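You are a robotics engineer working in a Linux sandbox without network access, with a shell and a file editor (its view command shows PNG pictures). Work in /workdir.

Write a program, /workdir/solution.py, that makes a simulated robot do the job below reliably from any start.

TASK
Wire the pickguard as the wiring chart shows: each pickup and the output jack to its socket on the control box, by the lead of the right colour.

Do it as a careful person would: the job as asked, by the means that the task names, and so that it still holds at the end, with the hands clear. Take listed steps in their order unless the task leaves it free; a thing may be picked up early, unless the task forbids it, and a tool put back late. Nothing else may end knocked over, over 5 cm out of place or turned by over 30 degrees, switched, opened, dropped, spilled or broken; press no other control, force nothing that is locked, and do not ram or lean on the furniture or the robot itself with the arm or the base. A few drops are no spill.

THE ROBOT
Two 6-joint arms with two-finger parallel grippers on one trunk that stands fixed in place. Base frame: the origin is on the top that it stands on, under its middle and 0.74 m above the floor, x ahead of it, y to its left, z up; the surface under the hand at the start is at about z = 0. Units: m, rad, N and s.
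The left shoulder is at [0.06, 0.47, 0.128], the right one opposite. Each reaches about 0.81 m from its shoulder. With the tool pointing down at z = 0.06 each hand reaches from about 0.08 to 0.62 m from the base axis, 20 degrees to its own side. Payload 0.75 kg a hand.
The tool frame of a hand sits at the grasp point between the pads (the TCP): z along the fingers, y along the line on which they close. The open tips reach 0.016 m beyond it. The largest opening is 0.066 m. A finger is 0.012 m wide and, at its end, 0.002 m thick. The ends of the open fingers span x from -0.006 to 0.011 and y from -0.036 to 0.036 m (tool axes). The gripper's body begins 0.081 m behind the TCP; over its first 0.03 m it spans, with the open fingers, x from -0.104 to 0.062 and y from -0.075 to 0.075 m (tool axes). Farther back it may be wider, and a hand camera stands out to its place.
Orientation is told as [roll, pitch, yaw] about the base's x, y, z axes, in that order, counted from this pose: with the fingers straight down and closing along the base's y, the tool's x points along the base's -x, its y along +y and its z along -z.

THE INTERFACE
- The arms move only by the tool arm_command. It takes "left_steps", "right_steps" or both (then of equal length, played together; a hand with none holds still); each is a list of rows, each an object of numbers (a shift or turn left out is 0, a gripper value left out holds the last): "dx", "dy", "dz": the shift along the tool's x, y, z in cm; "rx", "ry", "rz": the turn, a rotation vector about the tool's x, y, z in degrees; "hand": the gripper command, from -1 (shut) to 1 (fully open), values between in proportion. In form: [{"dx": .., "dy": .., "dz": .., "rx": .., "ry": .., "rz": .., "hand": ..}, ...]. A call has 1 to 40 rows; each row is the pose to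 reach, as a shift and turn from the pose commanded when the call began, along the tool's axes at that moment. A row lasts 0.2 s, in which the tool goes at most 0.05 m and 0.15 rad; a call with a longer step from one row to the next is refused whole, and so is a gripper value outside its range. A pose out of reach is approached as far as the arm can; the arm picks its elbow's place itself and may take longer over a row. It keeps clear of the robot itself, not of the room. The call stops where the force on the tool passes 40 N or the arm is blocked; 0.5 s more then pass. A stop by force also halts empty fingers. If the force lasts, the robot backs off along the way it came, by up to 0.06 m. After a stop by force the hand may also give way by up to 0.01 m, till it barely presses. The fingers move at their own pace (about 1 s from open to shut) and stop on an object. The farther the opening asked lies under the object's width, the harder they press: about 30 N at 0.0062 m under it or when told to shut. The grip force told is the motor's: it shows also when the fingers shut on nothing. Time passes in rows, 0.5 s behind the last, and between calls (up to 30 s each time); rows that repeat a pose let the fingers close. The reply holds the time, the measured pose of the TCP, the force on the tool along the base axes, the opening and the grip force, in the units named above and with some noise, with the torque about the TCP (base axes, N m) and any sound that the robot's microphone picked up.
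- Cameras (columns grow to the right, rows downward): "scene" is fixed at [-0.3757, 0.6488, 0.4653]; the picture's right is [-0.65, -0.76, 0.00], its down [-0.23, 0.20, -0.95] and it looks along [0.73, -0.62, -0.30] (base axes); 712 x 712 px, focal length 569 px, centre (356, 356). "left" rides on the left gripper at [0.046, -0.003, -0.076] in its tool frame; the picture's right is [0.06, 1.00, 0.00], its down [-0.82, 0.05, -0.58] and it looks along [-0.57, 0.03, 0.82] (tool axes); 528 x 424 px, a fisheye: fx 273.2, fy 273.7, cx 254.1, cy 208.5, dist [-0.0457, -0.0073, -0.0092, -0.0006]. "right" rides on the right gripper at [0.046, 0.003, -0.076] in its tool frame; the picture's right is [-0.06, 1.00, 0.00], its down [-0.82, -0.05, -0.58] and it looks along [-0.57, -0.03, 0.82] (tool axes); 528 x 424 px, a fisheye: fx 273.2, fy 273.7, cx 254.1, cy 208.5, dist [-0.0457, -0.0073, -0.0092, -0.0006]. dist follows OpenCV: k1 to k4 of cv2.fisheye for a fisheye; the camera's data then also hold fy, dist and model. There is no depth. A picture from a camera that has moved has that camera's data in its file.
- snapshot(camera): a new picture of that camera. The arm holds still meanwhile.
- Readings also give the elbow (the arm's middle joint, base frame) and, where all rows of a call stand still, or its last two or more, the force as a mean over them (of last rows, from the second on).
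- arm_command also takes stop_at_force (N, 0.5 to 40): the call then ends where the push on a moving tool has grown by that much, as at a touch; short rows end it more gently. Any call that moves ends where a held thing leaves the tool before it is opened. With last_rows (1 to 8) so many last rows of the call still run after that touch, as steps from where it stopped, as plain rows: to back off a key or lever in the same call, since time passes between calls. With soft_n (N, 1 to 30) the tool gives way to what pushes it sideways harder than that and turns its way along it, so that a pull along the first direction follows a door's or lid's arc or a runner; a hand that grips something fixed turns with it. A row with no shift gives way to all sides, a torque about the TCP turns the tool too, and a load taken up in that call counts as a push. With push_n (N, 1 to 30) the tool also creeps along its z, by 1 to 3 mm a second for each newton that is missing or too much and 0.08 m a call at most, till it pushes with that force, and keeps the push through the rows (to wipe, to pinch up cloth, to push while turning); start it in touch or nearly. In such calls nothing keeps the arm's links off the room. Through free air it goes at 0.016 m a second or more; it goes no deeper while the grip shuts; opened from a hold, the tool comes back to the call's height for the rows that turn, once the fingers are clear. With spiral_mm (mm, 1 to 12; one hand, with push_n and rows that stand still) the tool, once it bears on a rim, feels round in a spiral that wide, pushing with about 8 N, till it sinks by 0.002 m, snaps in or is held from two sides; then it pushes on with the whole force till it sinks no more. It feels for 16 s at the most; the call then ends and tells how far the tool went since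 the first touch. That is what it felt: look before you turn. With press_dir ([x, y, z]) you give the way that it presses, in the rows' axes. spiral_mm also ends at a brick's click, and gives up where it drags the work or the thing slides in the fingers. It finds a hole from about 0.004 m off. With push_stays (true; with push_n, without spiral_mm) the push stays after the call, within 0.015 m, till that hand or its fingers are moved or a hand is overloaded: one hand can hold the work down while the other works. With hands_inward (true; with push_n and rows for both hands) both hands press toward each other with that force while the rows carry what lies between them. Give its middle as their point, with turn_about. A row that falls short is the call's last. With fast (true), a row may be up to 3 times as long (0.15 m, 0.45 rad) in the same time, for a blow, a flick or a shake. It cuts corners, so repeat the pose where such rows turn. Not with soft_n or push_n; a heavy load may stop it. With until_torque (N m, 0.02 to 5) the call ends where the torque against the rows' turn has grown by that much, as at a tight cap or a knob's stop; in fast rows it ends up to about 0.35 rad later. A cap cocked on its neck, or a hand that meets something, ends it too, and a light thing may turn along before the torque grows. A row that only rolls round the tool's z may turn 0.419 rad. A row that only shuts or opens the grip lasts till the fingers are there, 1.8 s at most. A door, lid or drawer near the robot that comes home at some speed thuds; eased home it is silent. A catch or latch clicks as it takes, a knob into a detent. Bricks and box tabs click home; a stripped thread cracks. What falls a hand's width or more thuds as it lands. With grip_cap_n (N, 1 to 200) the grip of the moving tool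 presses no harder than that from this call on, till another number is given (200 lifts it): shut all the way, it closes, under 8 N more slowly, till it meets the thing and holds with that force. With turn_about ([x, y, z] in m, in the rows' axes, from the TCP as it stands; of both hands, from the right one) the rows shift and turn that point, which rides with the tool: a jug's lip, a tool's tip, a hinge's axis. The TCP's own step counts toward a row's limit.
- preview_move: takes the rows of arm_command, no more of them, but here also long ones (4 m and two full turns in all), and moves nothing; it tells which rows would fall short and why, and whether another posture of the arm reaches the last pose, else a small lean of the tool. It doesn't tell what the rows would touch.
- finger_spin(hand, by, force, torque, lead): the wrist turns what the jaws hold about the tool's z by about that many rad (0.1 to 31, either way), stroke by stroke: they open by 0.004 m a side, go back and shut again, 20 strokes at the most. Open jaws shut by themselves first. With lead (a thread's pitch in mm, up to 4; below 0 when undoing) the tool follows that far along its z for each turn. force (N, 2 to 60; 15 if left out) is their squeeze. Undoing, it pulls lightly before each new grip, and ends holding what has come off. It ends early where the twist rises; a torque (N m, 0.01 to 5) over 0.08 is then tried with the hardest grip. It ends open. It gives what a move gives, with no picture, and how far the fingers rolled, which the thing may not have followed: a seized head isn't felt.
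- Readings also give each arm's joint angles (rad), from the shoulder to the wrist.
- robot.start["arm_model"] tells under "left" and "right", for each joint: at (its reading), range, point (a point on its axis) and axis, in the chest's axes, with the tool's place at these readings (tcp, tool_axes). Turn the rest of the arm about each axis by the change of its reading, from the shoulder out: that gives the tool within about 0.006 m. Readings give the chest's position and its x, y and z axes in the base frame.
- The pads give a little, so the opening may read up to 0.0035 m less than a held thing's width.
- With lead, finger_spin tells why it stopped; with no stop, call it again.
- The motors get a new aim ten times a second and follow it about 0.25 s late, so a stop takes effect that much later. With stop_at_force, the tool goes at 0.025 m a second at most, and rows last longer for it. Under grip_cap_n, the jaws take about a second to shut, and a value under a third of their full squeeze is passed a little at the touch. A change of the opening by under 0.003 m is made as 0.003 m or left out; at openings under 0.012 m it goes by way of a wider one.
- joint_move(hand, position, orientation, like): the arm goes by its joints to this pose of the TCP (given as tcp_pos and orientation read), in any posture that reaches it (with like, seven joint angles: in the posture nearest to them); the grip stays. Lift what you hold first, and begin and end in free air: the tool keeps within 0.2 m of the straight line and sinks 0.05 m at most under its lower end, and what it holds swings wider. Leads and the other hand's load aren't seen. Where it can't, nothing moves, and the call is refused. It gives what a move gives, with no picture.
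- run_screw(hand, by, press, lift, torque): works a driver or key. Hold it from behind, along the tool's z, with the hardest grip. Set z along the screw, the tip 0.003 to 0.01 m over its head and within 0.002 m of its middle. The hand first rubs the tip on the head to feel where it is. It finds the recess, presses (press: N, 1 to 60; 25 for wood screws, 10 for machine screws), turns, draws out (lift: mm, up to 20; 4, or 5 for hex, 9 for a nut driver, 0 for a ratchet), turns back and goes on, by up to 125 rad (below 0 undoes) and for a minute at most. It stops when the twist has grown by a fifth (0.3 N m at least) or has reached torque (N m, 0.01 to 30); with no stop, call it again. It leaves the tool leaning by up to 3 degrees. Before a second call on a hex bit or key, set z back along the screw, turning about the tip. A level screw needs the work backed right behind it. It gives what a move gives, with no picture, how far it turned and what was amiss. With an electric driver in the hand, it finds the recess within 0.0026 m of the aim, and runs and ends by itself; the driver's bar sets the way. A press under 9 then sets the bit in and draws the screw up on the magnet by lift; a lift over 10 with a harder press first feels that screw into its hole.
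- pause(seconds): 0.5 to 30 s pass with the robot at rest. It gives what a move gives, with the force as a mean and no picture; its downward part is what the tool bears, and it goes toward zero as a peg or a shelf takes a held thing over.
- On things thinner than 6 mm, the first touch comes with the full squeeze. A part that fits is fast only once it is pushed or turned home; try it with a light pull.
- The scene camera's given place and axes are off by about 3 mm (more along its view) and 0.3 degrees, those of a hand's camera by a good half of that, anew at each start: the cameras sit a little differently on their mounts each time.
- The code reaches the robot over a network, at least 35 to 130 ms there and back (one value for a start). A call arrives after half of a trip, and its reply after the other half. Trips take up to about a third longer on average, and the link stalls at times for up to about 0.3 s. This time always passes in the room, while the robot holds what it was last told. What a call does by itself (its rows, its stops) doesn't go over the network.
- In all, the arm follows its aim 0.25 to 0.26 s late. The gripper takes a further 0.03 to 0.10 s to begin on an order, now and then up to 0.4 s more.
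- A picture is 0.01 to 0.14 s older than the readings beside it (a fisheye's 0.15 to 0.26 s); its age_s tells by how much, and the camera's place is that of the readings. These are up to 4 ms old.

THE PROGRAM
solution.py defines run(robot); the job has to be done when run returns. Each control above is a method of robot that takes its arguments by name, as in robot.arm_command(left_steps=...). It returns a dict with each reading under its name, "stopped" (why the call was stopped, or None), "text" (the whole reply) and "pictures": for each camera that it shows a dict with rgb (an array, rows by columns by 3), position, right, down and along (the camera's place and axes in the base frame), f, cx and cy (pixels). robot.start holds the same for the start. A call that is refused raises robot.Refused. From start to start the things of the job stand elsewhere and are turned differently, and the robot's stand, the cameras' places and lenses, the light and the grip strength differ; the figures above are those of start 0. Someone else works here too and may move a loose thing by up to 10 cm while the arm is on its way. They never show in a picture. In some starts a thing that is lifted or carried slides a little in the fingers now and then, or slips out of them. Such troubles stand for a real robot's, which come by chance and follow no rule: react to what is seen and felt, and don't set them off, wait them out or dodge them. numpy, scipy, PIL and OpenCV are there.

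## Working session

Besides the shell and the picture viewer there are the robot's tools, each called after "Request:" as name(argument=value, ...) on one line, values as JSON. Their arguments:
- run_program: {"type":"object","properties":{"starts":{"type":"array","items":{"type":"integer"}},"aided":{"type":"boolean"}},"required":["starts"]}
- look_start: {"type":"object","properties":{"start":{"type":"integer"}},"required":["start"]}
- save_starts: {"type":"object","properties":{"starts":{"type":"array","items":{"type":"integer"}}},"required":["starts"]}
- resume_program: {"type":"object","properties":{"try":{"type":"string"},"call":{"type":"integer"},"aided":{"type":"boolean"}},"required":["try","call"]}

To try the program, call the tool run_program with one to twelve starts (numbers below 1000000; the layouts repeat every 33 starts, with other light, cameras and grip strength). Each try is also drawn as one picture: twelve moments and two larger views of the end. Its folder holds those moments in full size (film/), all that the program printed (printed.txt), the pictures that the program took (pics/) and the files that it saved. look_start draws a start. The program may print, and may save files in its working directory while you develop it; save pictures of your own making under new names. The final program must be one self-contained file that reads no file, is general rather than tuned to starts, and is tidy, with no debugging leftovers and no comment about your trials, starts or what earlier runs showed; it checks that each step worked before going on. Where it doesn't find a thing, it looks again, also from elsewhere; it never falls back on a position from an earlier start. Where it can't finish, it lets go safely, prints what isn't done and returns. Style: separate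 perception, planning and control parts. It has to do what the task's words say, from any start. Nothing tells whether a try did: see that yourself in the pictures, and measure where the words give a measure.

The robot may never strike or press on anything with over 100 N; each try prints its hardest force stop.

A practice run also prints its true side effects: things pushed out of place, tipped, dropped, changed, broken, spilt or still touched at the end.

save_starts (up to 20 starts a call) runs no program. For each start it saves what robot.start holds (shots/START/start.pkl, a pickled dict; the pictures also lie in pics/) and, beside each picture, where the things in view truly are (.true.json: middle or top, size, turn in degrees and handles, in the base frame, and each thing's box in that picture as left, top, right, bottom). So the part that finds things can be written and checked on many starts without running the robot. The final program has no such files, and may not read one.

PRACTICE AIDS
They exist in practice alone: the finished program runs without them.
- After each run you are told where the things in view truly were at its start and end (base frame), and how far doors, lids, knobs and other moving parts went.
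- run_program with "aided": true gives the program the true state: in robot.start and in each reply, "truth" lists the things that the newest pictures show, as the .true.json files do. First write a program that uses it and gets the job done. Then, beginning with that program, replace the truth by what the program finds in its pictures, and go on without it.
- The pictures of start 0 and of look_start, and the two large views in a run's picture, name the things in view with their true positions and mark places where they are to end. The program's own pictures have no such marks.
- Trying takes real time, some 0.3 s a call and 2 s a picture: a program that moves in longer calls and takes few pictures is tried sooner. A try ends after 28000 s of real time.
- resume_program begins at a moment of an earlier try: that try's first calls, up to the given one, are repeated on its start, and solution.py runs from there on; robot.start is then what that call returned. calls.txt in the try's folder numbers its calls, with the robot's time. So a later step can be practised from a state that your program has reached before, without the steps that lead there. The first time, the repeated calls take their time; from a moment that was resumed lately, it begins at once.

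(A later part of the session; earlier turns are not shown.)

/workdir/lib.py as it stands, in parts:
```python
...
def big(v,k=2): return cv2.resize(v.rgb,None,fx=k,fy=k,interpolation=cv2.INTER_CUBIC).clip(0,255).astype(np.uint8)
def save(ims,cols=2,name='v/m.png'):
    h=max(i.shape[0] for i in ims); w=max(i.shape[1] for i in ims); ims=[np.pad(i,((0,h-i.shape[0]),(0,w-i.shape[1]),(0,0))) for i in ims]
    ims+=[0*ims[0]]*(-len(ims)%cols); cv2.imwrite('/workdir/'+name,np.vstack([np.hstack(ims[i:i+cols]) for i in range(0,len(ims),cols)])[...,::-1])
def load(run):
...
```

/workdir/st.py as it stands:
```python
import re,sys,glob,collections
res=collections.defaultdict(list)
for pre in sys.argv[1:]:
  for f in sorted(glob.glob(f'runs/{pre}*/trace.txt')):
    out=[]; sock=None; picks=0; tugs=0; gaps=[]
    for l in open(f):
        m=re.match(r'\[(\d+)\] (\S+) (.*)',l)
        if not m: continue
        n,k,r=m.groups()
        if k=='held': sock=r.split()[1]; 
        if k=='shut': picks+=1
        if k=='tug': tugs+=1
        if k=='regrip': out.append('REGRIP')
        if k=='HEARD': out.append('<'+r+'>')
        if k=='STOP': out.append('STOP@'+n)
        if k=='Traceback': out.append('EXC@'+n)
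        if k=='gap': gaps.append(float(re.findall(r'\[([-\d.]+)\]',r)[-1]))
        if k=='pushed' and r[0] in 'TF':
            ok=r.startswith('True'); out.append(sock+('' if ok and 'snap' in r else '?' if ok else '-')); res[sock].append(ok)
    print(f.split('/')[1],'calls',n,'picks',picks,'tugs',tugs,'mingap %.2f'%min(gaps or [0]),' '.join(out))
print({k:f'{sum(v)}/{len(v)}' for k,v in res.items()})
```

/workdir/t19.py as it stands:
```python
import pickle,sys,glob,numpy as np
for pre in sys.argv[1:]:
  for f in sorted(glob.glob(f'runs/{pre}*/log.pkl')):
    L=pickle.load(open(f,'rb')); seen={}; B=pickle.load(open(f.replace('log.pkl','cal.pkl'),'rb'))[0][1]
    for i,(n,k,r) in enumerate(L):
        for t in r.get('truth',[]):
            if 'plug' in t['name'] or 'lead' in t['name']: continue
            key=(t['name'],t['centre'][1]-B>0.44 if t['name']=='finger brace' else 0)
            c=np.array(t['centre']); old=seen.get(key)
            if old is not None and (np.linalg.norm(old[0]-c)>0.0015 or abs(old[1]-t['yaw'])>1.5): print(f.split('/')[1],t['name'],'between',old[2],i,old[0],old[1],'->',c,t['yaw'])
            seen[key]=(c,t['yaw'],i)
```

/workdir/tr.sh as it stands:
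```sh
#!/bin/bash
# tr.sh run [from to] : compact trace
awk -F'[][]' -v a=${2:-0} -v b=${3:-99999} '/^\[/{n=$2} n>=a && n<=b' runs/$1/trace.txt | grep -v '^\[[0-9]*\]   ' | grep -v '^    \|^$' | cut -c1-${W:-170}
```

Request:
run_program(starts=[224,225,226,227,228,229,230,231,232,233,234,235], aided=true)

```text
start 224: the program ran to its end; ended at 688 s after 803 calls; force stops 0; side effects: none; picture: runs/046_start224/film.png
truly, at the start (base frame, m): white lead middle [0.376, 0.085, 0.002]; white plug middle [0.273, 0.092, 0.005], turned 74.0 degrees; white plug middle [0.285, 0.133, 0.005], turned 74.0 degrees; yellow lead middle [0.229, -0.173, 0.002]; yellow plug middle [0.179, -0.093, 0.005], turned -2.0 degrees; yellow plug middle [0.221, -0.094, 0.005], turned -2.0 degrees; blue lead middle [0.218, -0.303, 0.002]; blue plug middle [0.219, -0.223, 0.005], turned -15.0 degrees; blue plug middle [0.259, -0.234, 0.005], turned -15.0 degrees; red lead middle [0.302, -0.558, 0.002]; red plug middle [0.228, -0.546, 0.005], turned 64.0 degrees; red plug middle [0.246, -0.508, 0.005], turned 64.0 degrees; bracing leaflet middle [0.634, 0.545, 0.133], turned -90.0 degrees; long tone bar middle [0.315, 0.32, 0.007], turned 0.0 degrees; bridge plate middle [0.435, 0.26, 0.01], turned 0.0 degrees; short tone bar middle [0.305, 0.28, 0.006], turned 0.0 degrees
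truly, at the end (base frame, m): white lead middle [0.324, -0.129, 0.031]; white plug middle [0.393, -0.05, 0.038], turned 90.0 degrees; white plug middle [0.394, -0.216, 0.039], turned -90.0 degrees; yellow lead middle [0.316, -0.189, 0.019]; yellow plug middle [0.393, -0.103, 0.039], turned -90.0 degrees; yellow plug middle [0.393, -0.25, 0.039], turned -90.0 degrees; blue lead middle [0.324, -0.222, 0.022]; blue plug middle [0.393, -0.156, 0.038], turned -90.0 degrees; blue plug middle [0.393, -0.284, 0.038], turned -90.0 degrees; red lead middle [0.371, -0.366, 0.025]; red plug middle [0.393, -0.41, 0.039], turned -90.0 degrees; red plug middle [0.393, -0.318, 0.038], turned -90.0 degrees; long tone bar middle [0.315, 0.32, 0.007], turned 0.0 degrees; short tone bar middle [0.305, 0.28, 0.006], turned 0.0 degrees; finger brace middle [0.29, 0.24, 0.005], turned 0.0 degrees; finger brace middle [0.295, 0.205, 0.005], turned -2.0 degrees
All four leads are plugged in as the chart shows.
VERDICT ok snaps 8

start 225: the program ran to its end; ended at 677 s after 751 calls; force stops 0; side effects: none; picture: runs/046_start225/film.png
truly, at the start (base frame, m): white lead middle [0.363, 0.142, 0.002]; white plug middle [0.262, 0.165, 0.005], turned 65.0 degrees; white plug middle [0.28, 0.203, 0.005], turned 65.0 degrees; yellow lead middle [0.189, -0.079, 0.002]; yellow plug middle [0.161, 0.009, 0.005], turned 4.0 degrees; yellow plug middle [0.203, 0.013, 0.005], turned 4.0 degrees; blue lead middle [0.284, -0.312, 0.002]; blue plug middle [0.252, -0.238, 0.005], turned 9.0 degrees; blue plug middle [0.294, -0.232, 0.005], turned 9.0 degrees; red lead middle [0.323, -0.478, 0.002]; red plug middle [0.249, -0.495, 0.005], turned 86.0 degrees; red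 plug middle [0.252, -0.453, 0.005], turned 86.0 degrees; long tone bar middle [0.315, 0.37, 0.007], turned 0.0 degrees; bridge plate middle [0.435, 0.31, 0.01], turned 0.0 degrees; plate rest middle [0.435, 0.31, 0.004], turned -90.0 degrees; short tone bar middle [0.305, 0.33, 0.006], turned 0.0 degrees
truly, at the end (base frame, m): white lead middle [0.363, -0.087, 0.038]; white plug middle [0.393, 0.0, 0.038], turned 90.0 degrees; white plug middle [0.394, -0.166, 0.039], turned -90.0 degrees; yellow lead middle [0.312, -0.127, 0.021]; yellow plug middle [0.394, -0.053, 0.039], turned -90.0 degrees; yellow plug middle [0.393, -0.2, 0.038], turned -90.0 degrees; blue lead middle [0.324, -0.171, 0.024]; blue plug middle [0.393, -0.106, 0.038], turned -90.0 degrees; blue plug middle [0.393, -0.234, 0.038], turned -90.0 degrees; red lead middle [0.326, -0.31, 0.027]; red plug middle [0.393, -0.268, 0.039], turned -90.0 degrees; red plug middle [0.393, -0.36, 0.038], turned -89.0 degrees; long tone bar middle [0.315, 0.37, 0.007], turned 0.0 degrees; short tone bar middle [0.305, 0.33, 0.006], turned 0.0 degrees; finger brace middle [0.29, 0.29, 0.005], turned 0.0 degrees; finger brace middle [0.295, 0.255, 0.005], turned -2.0 degrees
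All four leads are plugged in as the chart shows.
VERDICT ok snaps 8

start 226: the program ran to its end; ended at 759 s after 821 calls; force stops 0; side effects: none; picture: runs/046_start226/film.png
truly, at the start (base frame, m): white lead middle [0.31, 0.108, 0.002]; white plug middle [0.208, 0.123, 0.005], turned 70.0 degrees; white plug middle [0.222, 0.162, 0.005], turned 70.0 degrees; yellow lead middle [0.148, -0.119, 0.002]; yellow plug middle [0.164, -0.027, 0.005], turned -24.0 degrees; yellow plug middle [0.203, -0.044, 0.005], turned -24.0 degrees; blue lead middle [0.228, -0.256, 0.002]; blue plug middle [0.187, -0.186, 0.005], turned 16.0 degrees; blue plug middle [0.227, -0.175, 0.005], turned 16.0 degrees; red lead middle [0.378, -0.415, 0.002]; red plug middle [0.325, -0.462, 0.005], turned 126.0 degrees; red plug middle [0.3, -0.428, 0.005], turned 126.0 degrees; long tone bar middle [0.315, 0.37, 0.007], turned 0.0 degrees; bridge plate middle [0.435, 0.31, 0.01], turned 0.0 degrees; plate rest middle [0.435, 0.31, 0.004], turned -90.0 degrees; short tone bar middle [0.305, 0.33, 0.006], turned 0.0 degrees
truly, at the end (base frame, m): white lead middle [0.317, -0.08, 0.028]; white plug middle [0.393, 0.0, 0.038], turned 91.0 degrees; white plug middle [0.394, -0.166, 0.039], turned -90.0 degrees; yellow lead middle [0.313, -0.129, 0.02]; yellow plug middle [0.394, -0.053, 0.039], turned -90.0 degrees; yellow plug middle [0.393, -0.2, 0.039], turned -90.0 degrees; blue lead middle [0.325, -0.171, 0.022]; blue plug middle [0.394, -0.106, 0.038], turned -90.0 degrees; blue plug middle [0.394, -0.234, 0.039], turned -90.0 degrees; red lead middle [0.325, -0.305, 0.031]; red plug middle [0.394, -0.268, 0.038], turned -90.0 degrees;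 red plug middle [0.394, -0.36, 0.039], turned -90.0 degrees; long tone bar middle [0.315, 0.37, 0.007], turned 0.0 degrees; short tone bar middle [0.305, 0.33, 0.006], turned 0.0 degrees; finger brace middle [0.29, 0.29, 0.005], turned 0.0 degrees; finger brace middle [0.295, 0.255, 0.005], turned -2.0 degrees
All four leads are plugged in as the chart shows.
VERDICT ok snaps 8

start 227: the program ran to its end; ended at 688 s after 792 calls; force stops 0; side effects: none; picture: runs/046_start227/film.png
truly, at the start (base frame, m): white lead middle [0.271, 0.054, 0.002]; white plug middle [0.186, -0.008, 0.005], turned 107.0 degrees; white plug middle [0.174, 0.032, 0.005], turned 107.0 degrees; yellow lead middle [0.266, -0.174, 0.002]; yellow plug middle [0.258, -0.084, 0.005], turned -3.0 degrees; yellow plug middle [0.3, -0.087, 0.005], turned -3.0 degrees; blue lead middle [0.277, -0.31, 0.002]; blue plug middle [0.242, -0.237, 0.005], turned 11.0 degrees; blue plug middle [0.284, -0.23, 0.005], turned 10.0 degrees; red lead middle [0.29, -0.497, 0.002]; red plug middle [0.22, -0.47, 0.005], turned 53.0 degrees; red plug middle [0.245, -0.436, 0.005], turned 53.0 degrees; long tone bar middle [0.315, 0.37, 0.007], turned 0.0 degrees; bridge plate middle [0.435, 0.31, 0.01], turned 0.0 degrees; plate rest middle [0.435, 0.31, 0.004], turned -90.0 degrees; short tone bar middle [0.305, 0.33, 0.006], turned 0.0 degrees
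truly, at the end (base frame, m): white lead middle [0.34, -0.08, 0.038]; white plug middle [0.393, 0.0, 0.039], turned 90.0 degrees; white plug middle [0.393, -0.166, 0.038], turned -90.0 degrees; yellow lead middle [0.313, -0.125, 0.02]; yellow plug middle [0.393, -0.053, 0.039], turned -90.0 degrees; yellow plug middle [0.393, -0.2, 0.039], turned -90.0 degrees; blue lead middle [0.325, -0.172, 0.021]; blue plug middle [0.393, -0.106, 0.039], turned -90.0 degrees; blue plug middle [0.393, -0.234, 0.039], turned -90.0 degrees; red lead middle [0.367, -0.315, 0.024]; red plug middle [0.393, -0.36, 0.038], turned -90.0 degrees; red plug middle [0.392, -0.268, 0.038], turned -90.0 degrees; long tone bar middle [0.315, 0.37, 0.007], turned 0.0 degrees; short tone bar middle [0.305, 0.33, 0.006], turned 0.0 degrees; finger brace middle [0.29, 0.29, 0.005], turned 0.0 degrees; finger brace middle [0.295, 0.255, 0.005], turned -2.0 degrees
All four leads are plugged in as the chart shows.
VERDICT [('OUT', [0.392, -0.268, 0.038])] snaps 8

start 228: the program ran to its end; ended at 720 s after 833 calls; force stops 0; side effects: none; picture: runs/046_start228/film.png
truly, at the start (base frame, m): white lead middle [0.343, 0.122, 0.002]; white plug middle [0.245, 0.152, 0.005], turned 61.0 degrees; white plug middle [0.265, 0.189, 0.005], turned 61.0 degrees; yellow lead middle [0.215, -0.102, 0.002]; yellow plug middle [0.19, -0.013, 0.005], turned 3.0 degrees; yellow plug middle [0.232, -0.01, 0.005], turned 3.0 degrees; blue lead middle [0.234, -0.323, 0.002]; blue plug middle [0.203, -0.249, 0.005], turned 8.0 degrees; blue plug middle [0.245, -0.243, 0.005], turned 8.0 degrees; red lead middle [0.355, -0.463, 0.002]; red plug middle [0.279, -0.467, 0.005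], turned 77.0 degrees; red plug middle [0.289, -0.426, 0.005], turned 77.0 degrees; long tone bar middle [0.315, 0.37, 0.007], turned 0.0 degrees; bridge plate middle [0.435, 0.31, 0.01], turned 0.0 degrees; plate rest middle [0.435, 0.31, 0.004], turned -90.0 degrees; short tone bar middle [0.305, 0.33, 0.006], turned 0.0 degrees
truly, at the end (base frame, m): white lead middle [0.337, -0.077, 0.037]; white plug middle [0.393, 0.0, 0.038], turned 90.0 degrees; white plug middle [0.394, -0.166, 0.039], turned -90.0 degrees; yellow lead middle [0.313, -0.127, 0.02]; yellow plug middle [0.394, -0.053, 0.039], turned -90.0 degrees; yellow plug middle [0.394, -0.2, 0.038], turned -90.0 degrees; blue lead middle [0.325, -0.171, 0.022]; blue plug middle [0.394, -0.106, 0.038], turned -90.0 degrees; blue plug middle [0.394, -0.234, 0.039], turned -90.0 degrees; red lead middle [0.367, -0.318, 0.025]; red plug middle [0.394, -0.36, 0.038], turned -90.0 degrees; red plug middle [0.394, -0.268, 0.038], turned -90.0 degrees; long tone bar middle [0.315, 0.37, 0.007], turned 0.0 degrees; short tone bar middle [0.305, 0.33, 0.006], turned 0.0 degrees; finger brace middle [0.29, 0.29, 0.005], turned 0.0 degrees; finger brace middle [0.295, 0.255, 0.005], turned -2.0 degrees
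All four leads are plugged in as the chart shows.
VERDICT ok snaps 8

start 229: the program ran to its end; ended at 810 s after 870 calls; force stops 0; side effects: none; picture: runs/046_start229/film.png
truly, at the start (base frame, m): white lead middle [0.289, 0.187, 0.002]; white plug middle [0.2, 0.135, 0.005], turned 108.0 degrees; white plug middle [0.187, 0.175, 0.005], turned 108.0 degrees; yellow lead middle [0.269, -0.032, 0.002]; yellow plug middle [0.203, 0.034, 0.005], turned 32.0 degrees; yellow plug middle [0.238, 0.056, 0.005], turned 32.0 degrees; blue lead middle [0.233, -0.323, 0.002]; blue plug middle [0.227, -0.242, 0.005], turned -11.0 degrees; blue plug middle [0.269, -0.25, 0.005], turned -11.0 degrees; red lead middle [0.254, -0.359, 0.004]; red plug middle [0.18, -0.371, 0.005], turned 82.0 degrees; red plug middle [0.185, -0.328, 0.005], turned 82.0 degrees; long tone bar middle [0.315, 0.37, 0.007], turned 0.0 degrees; bridge plate middle [0.435, 0.31, 0.01], turned 0.0 degrees; plate rest middle [0.435, 0.31, 0.004], turned -90.0 degrees; short tone bar middle [0.305, 0.33, 0.006], turned 0.0 degrees
truly, at the end (base frame, m): white lead middle [0.323, -0.078, 0.036]; white plug middle [0.393, 0.0, 0.039], turned 90.0 degrees; white plug middle [0.394, -0.166, 0.039], turned -90.0 degrees; yellow lead middle [0.313, -0.13, 0.021]; yellow plug middle [0.394, -0.053, 0.038], turned -90.0 degrees; yellow plug middle [0.394, -0.2, 0.039], turned -90.0 degrees; blue lead middle [0.325, -0.171, 0.02]; blue plug middle [0.393, -0.106, 0.039], turned -90.0 degrees; blue plug middle [0.394, -0.234, 0.038], turned -90.0 degrees; red lead middle [0.368, -0.316, 0.025]; red plug middle [0.394, -0.36, 0.038], turned -90.0 degrees; red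 plug middle [0.394, -0.268, 0.039], turned -90.0 degrees; long tone bar middle [0.315, 0.37, 0.007], turned 0.0 degrees; short tone bar middle [0.305, 0.33, 0.006], turned 0.0 degrees; finger brace middle [0.29, 0.29, 0.005], turned 0.0 degrees; finger brace middle [0.295, 0.255, 0.005], turned -2.0 degrees
All four leads are plugged in as the chart shows.
VERDICT ok snaps 8

start 230: the program ran to its end; ended at 795 s after 941 calls; force stops 0; side effects: none; picture: runs/046_start230/film.png
truly, at the start (base frame, m): white lead middle [0.432, 0.194, 0.002]; white plug middle [0.35, 0.131, 0.005], turned 116.0 degrees; white plug middle [0.332, 0.169, 0.005], turned 116.0 degrees; yellow lead middle [0.215, -0.126, 0.002]; yellow plug middle [0.159, -0.051, 0.005], turned 23.0 degrees; yellow plug middle [0.198, -0.035, 0.005], turned 23.0 degrees; blue lead middle [0.299, -0.305, 0.002]; blue plug middle [0.255, -0.24, 0.005], turned 24.0 degrees; blue plug middle [0.293, -0.224, 0.005], turned 24.0 degrees; red lead middle [0.232, -0.35, 0.002]; red plug middle [0.158, -0.367, 0.005], turned 86.0 degrees; red plug middle [0.161, -0.325, 0.005], turned 86.0 degrees; long tone bar middle [0.315, 0.37, 0.007], turned 0.0 degrees; bridge plate middle [0.435, 0.31, 0.01], turned 0.0 degrees; plate rest middle [0.435, 0.31, 0.004], turned -90.0 degrees; short tone bar middle [0.305, 0.33, 0.006], turned 0.0 degrees
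truly, at the end (base frame, m): white lead middle [0.383, -0.1, 0.039]; white plug middle [0.393, 0.0, 0.038], turned 90.0 degrees; white plug middle [0.394, -0.166, 0.039], turned -90.0 degrees; yellow lead middle [0.312, -0.127, 0.021]; yellow plug middle [0.394, -0.053, 0.039], turned -90.0 degrees; yellow plug middle [0.394, -0.2, 0.038], turned -90.0 degrees; blue lead middle [0.323, -0.17, 0.024]; blue plug middle [0.394, -0.106, 0.039], turned -90.0 degrees; blue plug middle [0.394, -0.234, 0.039], turned -90.0 degrees; red lead middle [0.37, -0.319, 0.026]; red plug middle [0.393, -0.36, 0.039], turned -90.0 degrees; red plug middle [0.394, -0.268, 0.038], turned -90.0 degrees; long tone bar middle [0.315, 0.37, 0.007], turned 0.0 degrees; short tone bar middle [0.305, 0.33, 0.006], turned 0.0 degrees; finger brace middle [0.29, 0.29, 0.005], turned 0.0 degrees; finger brace middle [0.295, 0.255, 0.005], turned -2.0 degrees
All four leads are plugged in as the chart shows.
VERDICT ok snaps 8

start 231: the program ran to its end; ended at 704 s after 814 calls; force stops 0; side effects: none; picture: runs/046_start231/film.png
truly, at the start (base frame, m): white lead middle [0.28, 0.086, 0.002]; white plug middle [0.191, 0.035, 0.005], turned 108.0 degrees; white plug middle [0.178, 0.075, 0.005], turned 108.0 degrees; yellow lead middle [0.288, -0.111, 0.002]; yellow plug middle [0.226, -0.045, 0.005], turned 33.0 degrees; yellow plug middle [0.261, -0.022, 0.005], turned 33.0 degrees; blue lead middle [0.228, -0.23, 0.002]; blue plug middle [0.245, -0.151, 0.005], turned -27.0 degrees; blue plug middle [0.282, -0.17, 0.005], turned -27.0 degrees; red lead middle [0.277, -0.479, 0.002]; red plug middle [0.203, -0.461, 0.005], turned 60.0 degrees;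 red plug middle [0.224, -0.425, 0.005], turned 60.0 degrees; long tone bar middle [0.315, 0.37, 0.007], turned 0.0 degrees; bridge plate middle [0.435, 0.31, 0.01], turned 0.0 degrees; plate rest middle [0.435, 0.31, 0.004], turned -90.0 degrees; short tone bar middle [0.305, 0.33, 0.006], turned 0.0 degrees
truly, at the end (base frame, m): white lead middle [0.348, -0.081, 0.036]; white plug middle [0.393, 0.0, 0.038], turned 90.0 degrees; white plug middle [0.394, -0.166, 0.039], turned -90.0 degrees; yellow lead middle [0.325, -0.13, 0.027]; yellow plug middle [0.394, -0.053, 0.039], turned -90.0 degrees; yellow plug middle [0.394, -0.2, 0.039], turned -90.0 degrees; blue lead middle [0.324, -0.172, 0.023]; blue plug middle [0.393, -0.106, 0.039], turned -90.0 degrees; blue plug middle [0.394, -0.234, 0.038], turned -90.0 degrees; red lead middle [0.334, -0.323, 0.029]; red plug middle [0.394, -0.36, 0.038], turned -91.0 degrees; red plug middle [0.394, -0.268, 0.038], turned -90.0 degrees; long tone bar middle [0.315, 0.37, 0.007], turned 0.0 degrees; short tone bar middle [0.305, 0.33, 0.006], turned 0.0 degrees; finger brace middle [0.29, 0.29, 0.005], turned 0.0 degrees; finger brace middle [0.295, 0.255, 0.005], turned -2.0 degrees
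All four leads are plugged in as the chart shows.
VERDICT ok snaps 8

start 232: the program ran to its end; ended at 753 s after 860 calls; force stops 0; side effects: none; picture: runs/046_start232/film.png
truly, at the start (base frame, m): white lead middle [0.48, 0.235, 0.002]; white plug middle [0.391, 0.183, 0.005], turned 108.0 degrees; white plug middle [0.378, 0.223, 0.005], turned 108.0 degrees; yellow lead middle [0.29, -0.136, 0.002]; yellow plug middle [0.232, -0.063, 0.005], turned 25.0 degrees; yellow plug middle [0.27, -0.045, 0.005], turned 25.0 degrees; blue lead middle [0.295, -0.368, 0.002]; blue plug middle [0.248, -0.303, 0.005], turned 21.0 degrees; blue plug middle [0.288, -0.288, 0.005], turned 21.0 degrees; red lead middle [0.294, -0.449, 0.002]; red plug middle [0.237, -0.499, 0.005], turned 115.0 degrees; red plug middle [0.219, -0.461, 0.005], turned 115.0 degrees; long tone bar middle [0.315, 0.37, 0.007], turned 0.0 degrees; bridge plate middle [0.435, 0.31, 0.01], turned 0.0 degrees; plate rest middle [0.435, 0.31, 0.004], turned -90.0 degrees; short tone bar middle [0.305, 0.33, 0.006], turned 0.0 degrees
truly, at the end (base frame, m): white lead middle [0.329, -0.071, 0.037]; white plug middle [0.394, 0.0, 0.039], turned 90.0 degrees; white plug middle [0.393, -0.166, 0.038], turned -89.0 degrees; yellow lead middle [0.322, -0.131, 0.026]; yellow plug middle [0.393, -0.053, 0.039], turned -90.0 degrees; yellow plug middle [0.393, -0.2, 0.039], turned -90.0 degrees; blue lead middle [0.326, -0.176, 0.021]; blue plug middle [0.393, -0.106, 0.039], turned -90.0 degrees; blue plug middle [0.393, -0.234, 0.039], turned -90.0 degrees; red lead middle [0.324, -0.313, 0.027]; red plug middle [0.393, -0.268, 0.038], turned -90.0 degrees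; red plug middle [0.393, -0.36, 0.038], turned -90.0 degrees; long tone bar middle [0.315, 0.37, 0.007], turned 0.0 degrees; short tone bar middle [0.305, 0.33, 0.006], turned 0.0 degrees; finger brace middle [0.29, 0.29, 0.005], turned 0.0 degrees; finger brace middle [0.295, 0.255, 0.005], turned -2.0 degrees
All four leads are plugged in as the chart shows.
VERDICT ok snaps 8

start 233: the program ran to its end; ended at 870 s after 1015 calls; force stops 1, the hardest at 71 N; side effects: none; picture: runs/046_start233/film.png
truly, at the start (base frame, m): white lead middle [0.266, 0.059, 0.002]; white plug middle [0.167, 0.023, 0.005], turned 83.0 degrees; white plug middle [0.172, 0.065, 0.005], turned 83.0 degrees; yellow lead middle [0.2, -0.143, 0.002]; yellow plug middle [0.206, -0.05, 0.005], turned -17.0 degrees; yellow plug middle [0.246, -0.063, 0.005], turned -17.0 degrees; blue lead middle [0.228, -0.375, 0.002]; blue plug middle [0.249, -0.297, 0.005], turned -30.0 degrees; blue plug middle [0.286, -0.318, 0.005], turned -30.0 degrees; red lead middle [0.481, -0.466, 0.002]; red plug middle [0.413, -0.5, 0.005], turned 100.0 degrees; red plug middle [0.405, -0.458, 0.005], turned 100.0 degrees; long tone bar middle [0.315, 0.37, 0.007], turned 0.0 degrees; bridge plate middle [0.435, 0.31, 0.01], turned 0.0 degrees; plate rest middle [0.435, 0.31, 0.004], turned -90.0 degrees; short tone bar middle [0.305, 0.33, 0.006], turned 0.0 degrees
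truly, at the end (base frame, m): white lead middle [0.325, -0.079, 0.026]; white plug middle [0.393, 0.0, 0.039], turned 91.0 degrees; white plug middle [0.393, -0.166, 0.038], turned -90.0 degrees; yellow lead middle [0.313, -0.126, 0.02]; yellow plug middle [0.393, -0.053, 0.038], turned -90.0 degrees; yellow plug middle [0.393, -0.2, 0.039], turned -90.0 degrees; blue lead middle [0.346, -0.172, 0.031]; blue plug middle [0.394, -0.106, 0.038], turned 160.0 degrees; blue plug middle [0.393, -0.234, 0.038], turned -90.0 degrees; red lead middle [0.327, -0.307, 0.026]; red plug middle [0.394, -0.268, 0.038], turned -90.0 degrees; red plug middle [0.394, -0.36, 0.039], turned -90.0 degrees; long tone bar middle [0.315, 0.37, 0.007], turned 0.0 degrees; short tone bar middle [0.305, 0.33, 0.006], turned 0.0 degrees; finger brace middle [0.29, 0.29, 0.005], turned 0.0 degrees; finger brace middle [0.295, 0.255, 0.005], turned -2.0 degrees
All four leads are plugged in as the chart shows.
VERDICT ok snaps 8

start 234: the program ran to its end; ended at 748 s after 821 calls; force stops 0; side effects: none; picture: runs/046_start234/film.png
truly, at the start (base frame, m): white lead middle [0.37, 0.106, 0.002]; white plug middle [0.274, 0.069, 0.005], turned 99.0 degrees; white plug middle [0.267, 0.11, 0.005], turned 99.0 degrees; yellow lead middle [0.233, -0.151, 0.002]; yellow plug middle [0.244, -0.059, 0.005], turned -20.0 degrees; yellow plug middle [0.283, -0.073, 0.005], turned -20.0 degrees; blue lead middle [0.258, -0.385, 0.002]; blue plug middle [0.216, -0.316, 0.005], turned 16.0 degrees; blue plug middle [0.257, -0.304, 0.005], turned 16.0 degrees; red lead middle [0.405, -0.521, 0.002]; red plug middle [0.331, -0.536, 0.005], turned 85.0 degrees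; red plug middle [0.334, -0.495, 0.005], turned 85.0 degrees; long tone bar middle [0.315, 0.32, 0.007], turned 0.0 degrees; bracing leaflet middle [0.633, 0.545, 0.133], turned -90.0 degrees; bridge plate middle [0.435, 0.26, 0.01], turned 0.0 degrees; short tone bar middle [0.305, 0.28, 0.006], turned 0.0 degrees
truly, at the end (base frame, m): white lead middle [0.327, -0.14, 0.033]; white plug middle [0.394, -0.05, 0.038], turned 90.0 degrees; white plug middle [0.394, -0.216, 0.039], turned -90.0 degrees; yellow lead middle [0.313, -0.177, 0.02]; yellow plug middle [0.394, -0.103, 0.038], turned -90.0 degrees; yellow plug middle [0.394, -0.25, 0.039], turned -90.0 degrees; blue lead middle [0.325, -0.221, 0.02]; blue plug middle [0.394, -0.156, 0.039], turned -90.0 degrees; blue plug middle [0.394, -0.284, 0.039], turned -90.0 degrees; red lead middle [0.327, -0.359, 0.049]; red plug middle [0.394, -0.41, 0.039], turned 55.0 degrees; red plug middle [0.393, -0.318, 0.038], turned 90.0 degrees; long tone bar middle [0.315, 0.32, 0.007], turned 0.0 degrees; short tone bar middle [0.305, 0.28, 0.006], turned 0.0 degrees; finger brace middle [0.29, 0.24, 0.005], turned 0.0 degrees; finger brace middle [0.295, 0.205, 0.005], turned -2.0 degrees
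All four leads are plugged in as the chart shows.
VERDICT ok snaps 8

start 235: the program ran to its end; ended at 771 s after 885 calls; force stops 0; side effects: none; picture: runs/046_start235/film.png
truly, at the start (base frame, m): white lead middle [0.248, 0.055, 0.002]; white plug middle [0.164, -0.005, 0.005], turned 113.0 degrees; white plug middle [0.147, 0.034, 0.005], turned 113.0 degrees; yellow lead middle [0.247, -0.165, 0.002]; yellow plug middle [0.246, -0.074, 0.005], turned -22.0 degrees; yellow plug middle [0.285, -0.089, 0.005], turned -22.0 degrees; blue lead middle [0.21, -0.302, 0.002]; blue plug middle [0.198, -0.222, 0.005], turned -6.0 degrees; blue plug middle [0.24, -0.226, 0.005], turned -6.0 degrees; red lead middle [0.347, -0.399, 0.004]; red plug middle [0.295, -0.421, 0.005], turned 123.0 degrees; red plug middle [0.272, -0.386, 0.005], turned 123.0 degrees; long tone bar middle [0.315, 0.37, 0.007], turned 0.0 degrees; bridge plate middle [0.435, 0.31, 0.01], turned 0.0 degrees; plate rest middle [0.435, 0.31, 0.004], turned -90.0 degrees; short tone bar middle [0.305, 0.33, 0.006], turned 0.0 degrees
truly, at the end (base frame, m): white lead middle [0.325, -0.079, 0.03]; white plug middle [0.393, 0.0, 0.038], turned 89.0 degrees; white plug middle [0.393, -0.166, 0.038], turned -90.0 degrees; yellow lead middle [0.315, -0.131, 0.019]; yellow plug middle [0.393, -0.053, 0.038], turned -90.0 degrees; yellow plug middle [0.393, -0.2, 0.039], turned -90.0 degrees; blue lead middle [0.328, -0.179, 0.021]; blue plug middle [0.393, -0.106, 0.039], turned -90.0 degrees; blue plug middle [0.393, -0.234, 0.039], turned -90.0 degrees; red lead middle [0.331, -0.297, 0.034]; red plug middle [0.393, -0.268, 0.038], turned -90.0 degrees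; red plug middle [0.393, -0.36, 0.039], turned -90.0 degrees; long tone bar middle [0.315, 0.37, 0.007], turned 0.0 degrees; short tone bar middle [0.305, 0.33, 0.006], turned 0.0 degrees; finger brace middle [0.29, 0.29, 0.005], turned 0.0 degrees; finger brace middle [0.295, 0.255, 0.005], turned -2.0 degrees
All four leads are plugged in as the chart shows.
VERDICT ok snaps 8
```

```bash
cd /workdir; python3 st.py 046; python3 t19.py 046
```

```text
046_start224 calls 801 picks 11 tugs 0 mingap 0.96 B BRIDGE M MIDDLE OUT JACK N NECK
046_start225 calls 749 picks 10 tugs 0 mingap 0.82 B BRIDGE M MIDDLE OUT JACK N STOP@653 NECK
046_start226 calls 819 picks 9 tugs 0 mingap 0.72 B- B BRIDGE M- M- M MIDDLE OUT JACK- JACK N? REGRIP NECK
046_start227 calls 790 picks 9 tugs 0 mingap 0.77 B- B BRIDGE- BRIDGE M MIDDLE OUT- OUT JACK N- N NECK
046_start228 calls 831 picks 9 tugs 0 mingap 0.75 B- B BRIDGE- BRIDGE M MIDDLE- MIDDLE- MIDDLE- MIDDLE- MIDDLE OUT? REGRIP JACK N NECK- NECK
046_start229 calls 868 picks 10 tugs 0 mingap 0.78 B BRIDGE- BRIDGE M MIDDLE OUT JACK N? REGRIP NECK- NECK
046_start230 calls 939 picks 12 tugs 0 mingap 0.88 B BRIDGE M? REGRIP MIDDLE OUT- OUT JACK- JACK- JACK N NECK
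046_start231 calls 812 picks 9 tugs 0 mingap 0.93 B BRIDGE M- M MIDDLE OUT JACK N- N NECK
046_start232 calls 858 picks 10 tugs 0 mingap 0.66 B- B BRIDGE- BRIDGE- BRIDGE- BRIDGE M MIDDLE OUT JACK- JACK N NECK
046_start233 calls 1013 picks 15 tugs 0 mingap 0.65 B STOP@264 BRIDGE- BRIDGE M MIDDLE REGRIP OUT JACK N NECK
046_start234 calls 819 picks 10 tugs 0 mingap 0.96 B BRIDGE- BRIDGE M MIDDLE OUT JACK- JACK- JACK- JACK N NECK
046_start235 calls 883 picks 12 tugs 0 mingap 0.96 B BRIDGE? REGRIP M MIDDLE OUT- OUT JACK N NECK
{'B': '12/16', 'BRIDGE': '12/20', 'M': '12/15', 'MIDDLE': '12/16', 'OUT': '12/15', 'JACK': '12/19', 'N': '12/14', 'NECK': '12/14'}
```

```bash
cd /workdir && W=230 ./tr.sh 046_start233 140 345; python3 - <<'E'
import pickle
L=pickle.load(open(f'runs/046_start233/log.pkl','rb'))
for n in range(255,268):
    name,k,r=L[n]
    if name=='arm_command': print(n,len(k['right_steps']),{a:round(b,1) for a,b in k['right_steps'][-1].items()},r['right_tcp_pos'],r['right_orientation'],r['right_force'],r['right_gripper_width'],r['stopped'])
    else: print(n,name,r.get('text','')[:100] if name=='preview_move' else '')
E
```

```text
[141] pushed True [13.63  0.25 -0.34] snap 10.0
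[148] gap B [ -0.3    0.65 -15.69] [1.]
[148] cord B 0.0
[152] search blue ['(302.9 -293.7 5.0 y255 p0.0 s0.97)']
[165] inspect 3 (302.8 -293.5 6.1 y255 p-1.8 s0.92) TRUE [ 303. -294.    5.] y256 t90
[165] grasp right True 0 [0.   0.   1.32] 0.0 0.022 0.0 False cost 1.90 blocked 0.00
[181] down [ -0.35   1.51 -10.22] [-0.9, -1.2, 8.1]
[182] shut 0.009 (-0.4 0.0 -10.2 y0 p0.2 s0.00)
[183] slid 0 [ 296.73 -293.78   19.77]
[187] laid [ 222.16 -152.75   18.58] [ 0.01 -0.   -1.58] 0.009
[193] search blue ['(219.6 -157.4 5.0 y143 p0.0 s0.93)']
[207] inspect 3 (220.5 -156.9 9.3 y145 p2.8 s0.98) TRUE [ 219. -153.    7.] y259 t83
[207] grasp right False 0 [0.   0.05 2.53] 0.002 0.022 0.0 True cost -0.68 blocked 0.16
[219] down [ -1.17  -0.18 -10.29] [1.0, 1.7, 3.9]
[220] shut 0.009 (-1.2 0.0 -10.3 y0 p-0.2 s0.00)
[221] slid 0 [ 219.83 -154.06   30.93]
[225] laid [ 252.05 -121.96   17.71] [-0.  0. -0.] 0.009
[231] search blue ['(252.2 -116.7 5.0 y82 p0.0 s0.97)']
[244] inspect 3 (251.7 -116.3 7.1 y83 p-3.5 s0.99) TRUE [ 253. -112.    5.] y263 t90
[244] grasp right False 0 [0.   0.   1.45] 0.0 0.022 0.0 True cost -0.83 blocked 0.04
[257] down [ -2.09   1.4  -10.63] [1.5, 2.3, 6.4]
[259] shut 0.009 (-2.1 0.0 -10.2 y0 p0.2 s0.00)
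[260] slid 0 [ 253.86 -111.9    31.77]
[264] STOP stopped in row 1 (right hand): the force on the tool passed its limit at 71 N (the readings are from after the stop); the commanded pose is now the me
[264] laid [ 222.09 -151.46   19.82] [-0.01 -0.01  0.01] 0.009
[270] search blue ['(271.4 -132.0 5.0 y264 p0.0 s0.89)']
[283] inspect 3 (271.3 -131.2 7.8 y264 p-7.6 s0.87) TRUE [ 272. -132.    5.] y264 t90
[283] grasp right True 0 [0.   0.13 1.47] -0.004 0.018 -0.003 False cost 1.89 blocked 0.02
[294] down [ -4.54   3.59 -11.01] [0.2, 1.0, 4.2]
[295] shut 0.0093 (-4.5 0.0 -11.0 y0 p-15.1 s0.00)
[296] slid 0 [ 275.6  -125.01   31.14]
[301] laid [ 222.3  -155.14   17.9 ] [-0.   -0.   -1.58] 0.009
[307] search blue ['(219.9 -149.9 5.0 y119 p0.0 s0.90)', '(229.1 -166.4 5.0 y306 p0.0 s0.58)']
[320] inspect 3 (220.1 -149.6 7.7 y120 p7.7 s0.89) TRUE [ 220. -146.    6.] y126 t85
[320] grasp right False 0 [0.   0.13 2.1 ] 0.002 0.018 0.003 True cost 0.81 blocked 0.05
[333] down [-2.62 -4.09 -9.69] [0.4, -2.4, 2.8]
[334] shut 0.009 (-2.6 0.0 -9.7 y0 p-0.3 s0.00)
[335] slid 0 [ 213.85 -145.61   29.24]
[340] laid [ 222.32 -210.31   16.68] [ 0. -0. -0.] 0.009
255 1 {'dx': -0.7, 'dy': -0.2, 'dz': -0.3, 'rx': 0.4, 'ry': -0.9, 'rz': -0.1} [0.2507, -0.1121, 0.0185] [0.033, -0.024, 1.382] [-4.7, -11.7, 6.8] 0.0225 None
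256 1 {'dx': 0.3, 'dy': -0.0, 'dz': 0.4, 'rx': -0.3, 'ry': 0.0, 'rz': 0.2} [0.2511, -0.1116, 0.0184] [0.032, -0.028, 1.386] [0.2, -1.0, 14.6] 0.0225 None
257 1 {'dx': -0.3, 'dy': -0.0, 'dz': -0.7, 'rx': 0.4, 'ry': -0.8, 'rz': -0.1} [0.2514, -0.1111, 0.0185] [0.031, -0.033, 1.391] [1.5, 2.3, 6.4] 0.0225 None
258 1 {'dx': -0.4, 'dy': -0.1, 'dz': -1.0, 'rx': 0.4, 'ry': -1.1, 'rz': -0.1} [0.2517, -0.1099, 0.0216] [0.03, -0.04, 1.381] [1.9, 2.4, -6.5] 0.0222 None
259 1 {'dx': 0.0, 'dy': 0.0, 'dz': 0.0, 'rx': 0.0, 'ry': 0.0, 'rz': 0.0, 'hand': -1.0} [0.2518, -0.1089, 0.0237] [0.026, -0.047, 1.381] [4.6, 6.0, 0.0] 0.009 None
260 1 {'dx': -0.2, 'dy': 0.2, 'dz': -1.4, 'rx': -0.7, 'ry': 0.6, 'rz': -0.1} [0.2517, -0.1085, 0.0346] [0.035, -0.033, 1.386] [0.6, 0.2, -7.4] 0.009 None
261 2 {'dx': -0.1, 'dy': 0.3, 'dz': -4.5, 'rx': -0.2, 'ry': -0.1, 'rz': -0.4} [0.2505, -0.1081, 0.08] [0.042, -0.034, 1.391] [1.9, 1.3, -5.9] 0.009 None
262 preview_move every row is in reach
263 14 {'dx': 5.5, 'dy': 2.2, 'dz': 7.1, 'rx': 1.6, 'ry': 1.9, 'rz': 83.9} [0.2197, -0.1492, 0.0235] [0.03, 0.032, -0.071] [0.2, -1.6, 11.0] 0.009 None
264 1 {'dx': -0.3, 'dy': -0.1, 'dz': 0.4, 'rx': -0.1, 'ry': -0.0, 'rz': 0.5} [0.2198, -0.1482, 0.0222] [0.026, 0.023, -0.056] [1.4, 3.1, 4.9] 0.009 stopped in row 1 (right hand): the force on the tool passed its limit at 71 N (the readings are from after the stop); the commanded pose is now the measured one
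265 1 {'dx': 0.0, 'dy': 0.0, 'dz': 0.0, 'rx': 0.0, 'ry': 0.0, 'rz': 0.0, 'hand': -0.4} [0.2201, -0.1484, 0.0222] [0.026, 0.022, -0.061] [2.4, 2.5, 0.4] 0.0201 None
266 2 {'dx': 0.2, 'dy': 0.4, 'dz': -5.1, 'rx': -0.8, 'ry': -0.1, 'rz': -0.5} [0.2212, -0.1484, 0.0647] [0.03, 0.026, -0.059] [1.0, 1.2, -6.3] 0.0201 None
267 preview_move every row is in reach
```

```bash
cd /workdir && grep -n "OUT\|red" runs/046_start227/trace.txt | cut -c1-200; python3 - <<'E'
import pickle
L=pickle.load(open(f'runs/046_start227/log.pkl','rb')); last=None
for n,(name,k,r) in enumerate(L):
    if name=='snapshot':
        for t in r['truth']:
            if t['name']=='red plug' and abs(t['centre'][1]+.268)<.004 and t['centre'][2]>.03 and t['centre']!=last: print(n,t['centre'],t['yaw']); last=t['centre']
E
```

```text
221:[398] search red ['(229.7 -469.8 5.0 y143 p0.0 s0.99)', '(255.2 -436.0 5.0 y143 p0.0 s0.98)']
237:[435] held red OUT 0.009 (0.3 0.0 -10.2 y0 p0.1 s0.00) (1.4 -0.7 -10.3 y0 p0.1 s0.82) hand [ 349.02 -267.35   46.9 ] TRUE [ 346. -269.   36.] y0 t90 aim (0, 0)
280:[477] gap OUT [ 0.43 -0.21 -9.83] [1.]
281:[477] cord OUT 0.0
282:[481] search red ['(224.5 -402.3 5.0 y220 p0.0 s0.98)']
300:[522] search red ['(242.4 -356.7 5.0 y280 p0.0 s0.97)']
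318:[560] held red JACK 0.0091 (1.1 0.0 -10.2 y0 p-0.2 s0.00) (0.8 -0.7 -10.6 y0 p-0.2 s0.79) hand [ 348.19 -358.37   48.26] TRUE [ 344. -361.   37.] y0 t90 aim (0, 0)
483:[778] gap OUT [ 0.19 -0.35 -3.59] [1.]
484:[778] cord OUT 0.0
435 [0.346, -0.269, 0.036] -90.0
477 [0.392, -0.268, 0.038] -90.0
```

```bash
cd /workdir && python3 - <<'E'
from lib import *
L,H,V,b=load('046_start233'); ims=[]
for n in (88,152,165,193,231,244,270,307,346):
    v=min(V,key=lambda v:abs(v.n-n)); im=(255*(big(v,1.0)/255.)**.8).astype(np.uint8); cv2.putText(im,str(v.n),(4,22),0,.8,(255,0,255),2); ims.append(im)
save(ims,3)
E
awk -F'[][]' '/^\[/{n=$2} n>=440 && n<=470' runs/046_start227/trace.txt | grep -v torque | cut -c1-150
```

```text
[443] glide [-2.28 -1.23 -0.58] aim (0, 0) pitch -0.00
[444]   push 0.0 [0. 0.] [-2.76 -0.49 -1.3 ] [-2.8, -2.3, 2.1] 0.009 
[445]   push 2.0 [0. 0.] [-2.56 -0.79 -2.05] [-5.2, -2.5, 0.2] 0.009 
[446]   push 4.0 [0. 0.] [-0.5  -2.62 -2.01] [-6.3, -3.0, 0.3] 0.009 
[446] pushed False [-0.5  -2.62 -2.01] NO CLICK 4.0
[454] glide [-3.06 -1.12  0.61] aim (0, 0) pitch -0.00
[455]   push 0.0 [0. 0.] [-0.35  0.37 -0.18] [-4.6, -3.1, 2.1] 0.009 
[456]   push 0.0 [0. 0.] [ 0.09  0.56 -0.4 ] [-11.3, -5.7, 2.6] 0.009 
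[457]   push 2.0 [0. 0.] [ 0.07  0.92 -0.81] [-13.7, -6.1, 2.5] 0.009 
[458]   push 4.0 [0. 0.] [ 0.6   0.58 -0.78] [-13.3, -5.6, 2.7] 0.009 
[459]   push 6.0 [0. 0.] [ 4.07  0.16 -0.52] [-10.4, -3.2, -0.5] 0.009 
[460]   push 6.0 [0. 0.] [ 7.49  0.24 -0.17] [-16.2, -5.6, 0.7] 0.009 
[461]   push 6.0 [0. 0.] [ 7.78  0.08 -0.69] [-21.0, -6.6, 4.9] 0.009 
[462]   push 8.0 [0. 0.] [ 7.75  0.03 -0.74] [-20.6, -5.8, 3.7] 0.009 
[463]   push 10.0 [0. 0.] [ 7.99  0.2  -0.9 ] [-24.2, -6.6, 2.5] 0.009 
[464]   push 12.0 [0. 0.] [ 8.08  0.2  -0.89] [-25.3, -6.6, 2.7] 0.009 
[465]   push 14.0 [0. 0.] [10.09  0.18 -0.76] [-25.6, -6.3, 2.2] 0.009 
[466]   push 14.0 [0. 0.] [10.91  0.41 -0.82] [-27.0, -8.1, 1.7] 0.0091 
[467]   push 14.0 [0. 0.] [12.02  0.2  -0.76] [-26.6, -7.9, 1.9] 0.0091 
[468]   push 14.0 [0. 0.] [13.6   0.29 -0.95] [-27.6, -8.8, -0.8] 0.0091 
[469]   push 14.0 [0. 0.] [15.24  0.2  -0.6 ] [-27.1, -8.0, 0.0] 0.009 
[470]   push 14.0 [0. 0.] [18.81 -0.24 -0.29] [-24.6, -5.4, -1.2] 0.0091 snap
[470] pushed True [18.81 -0.24 -0.29] snap 14.0
```

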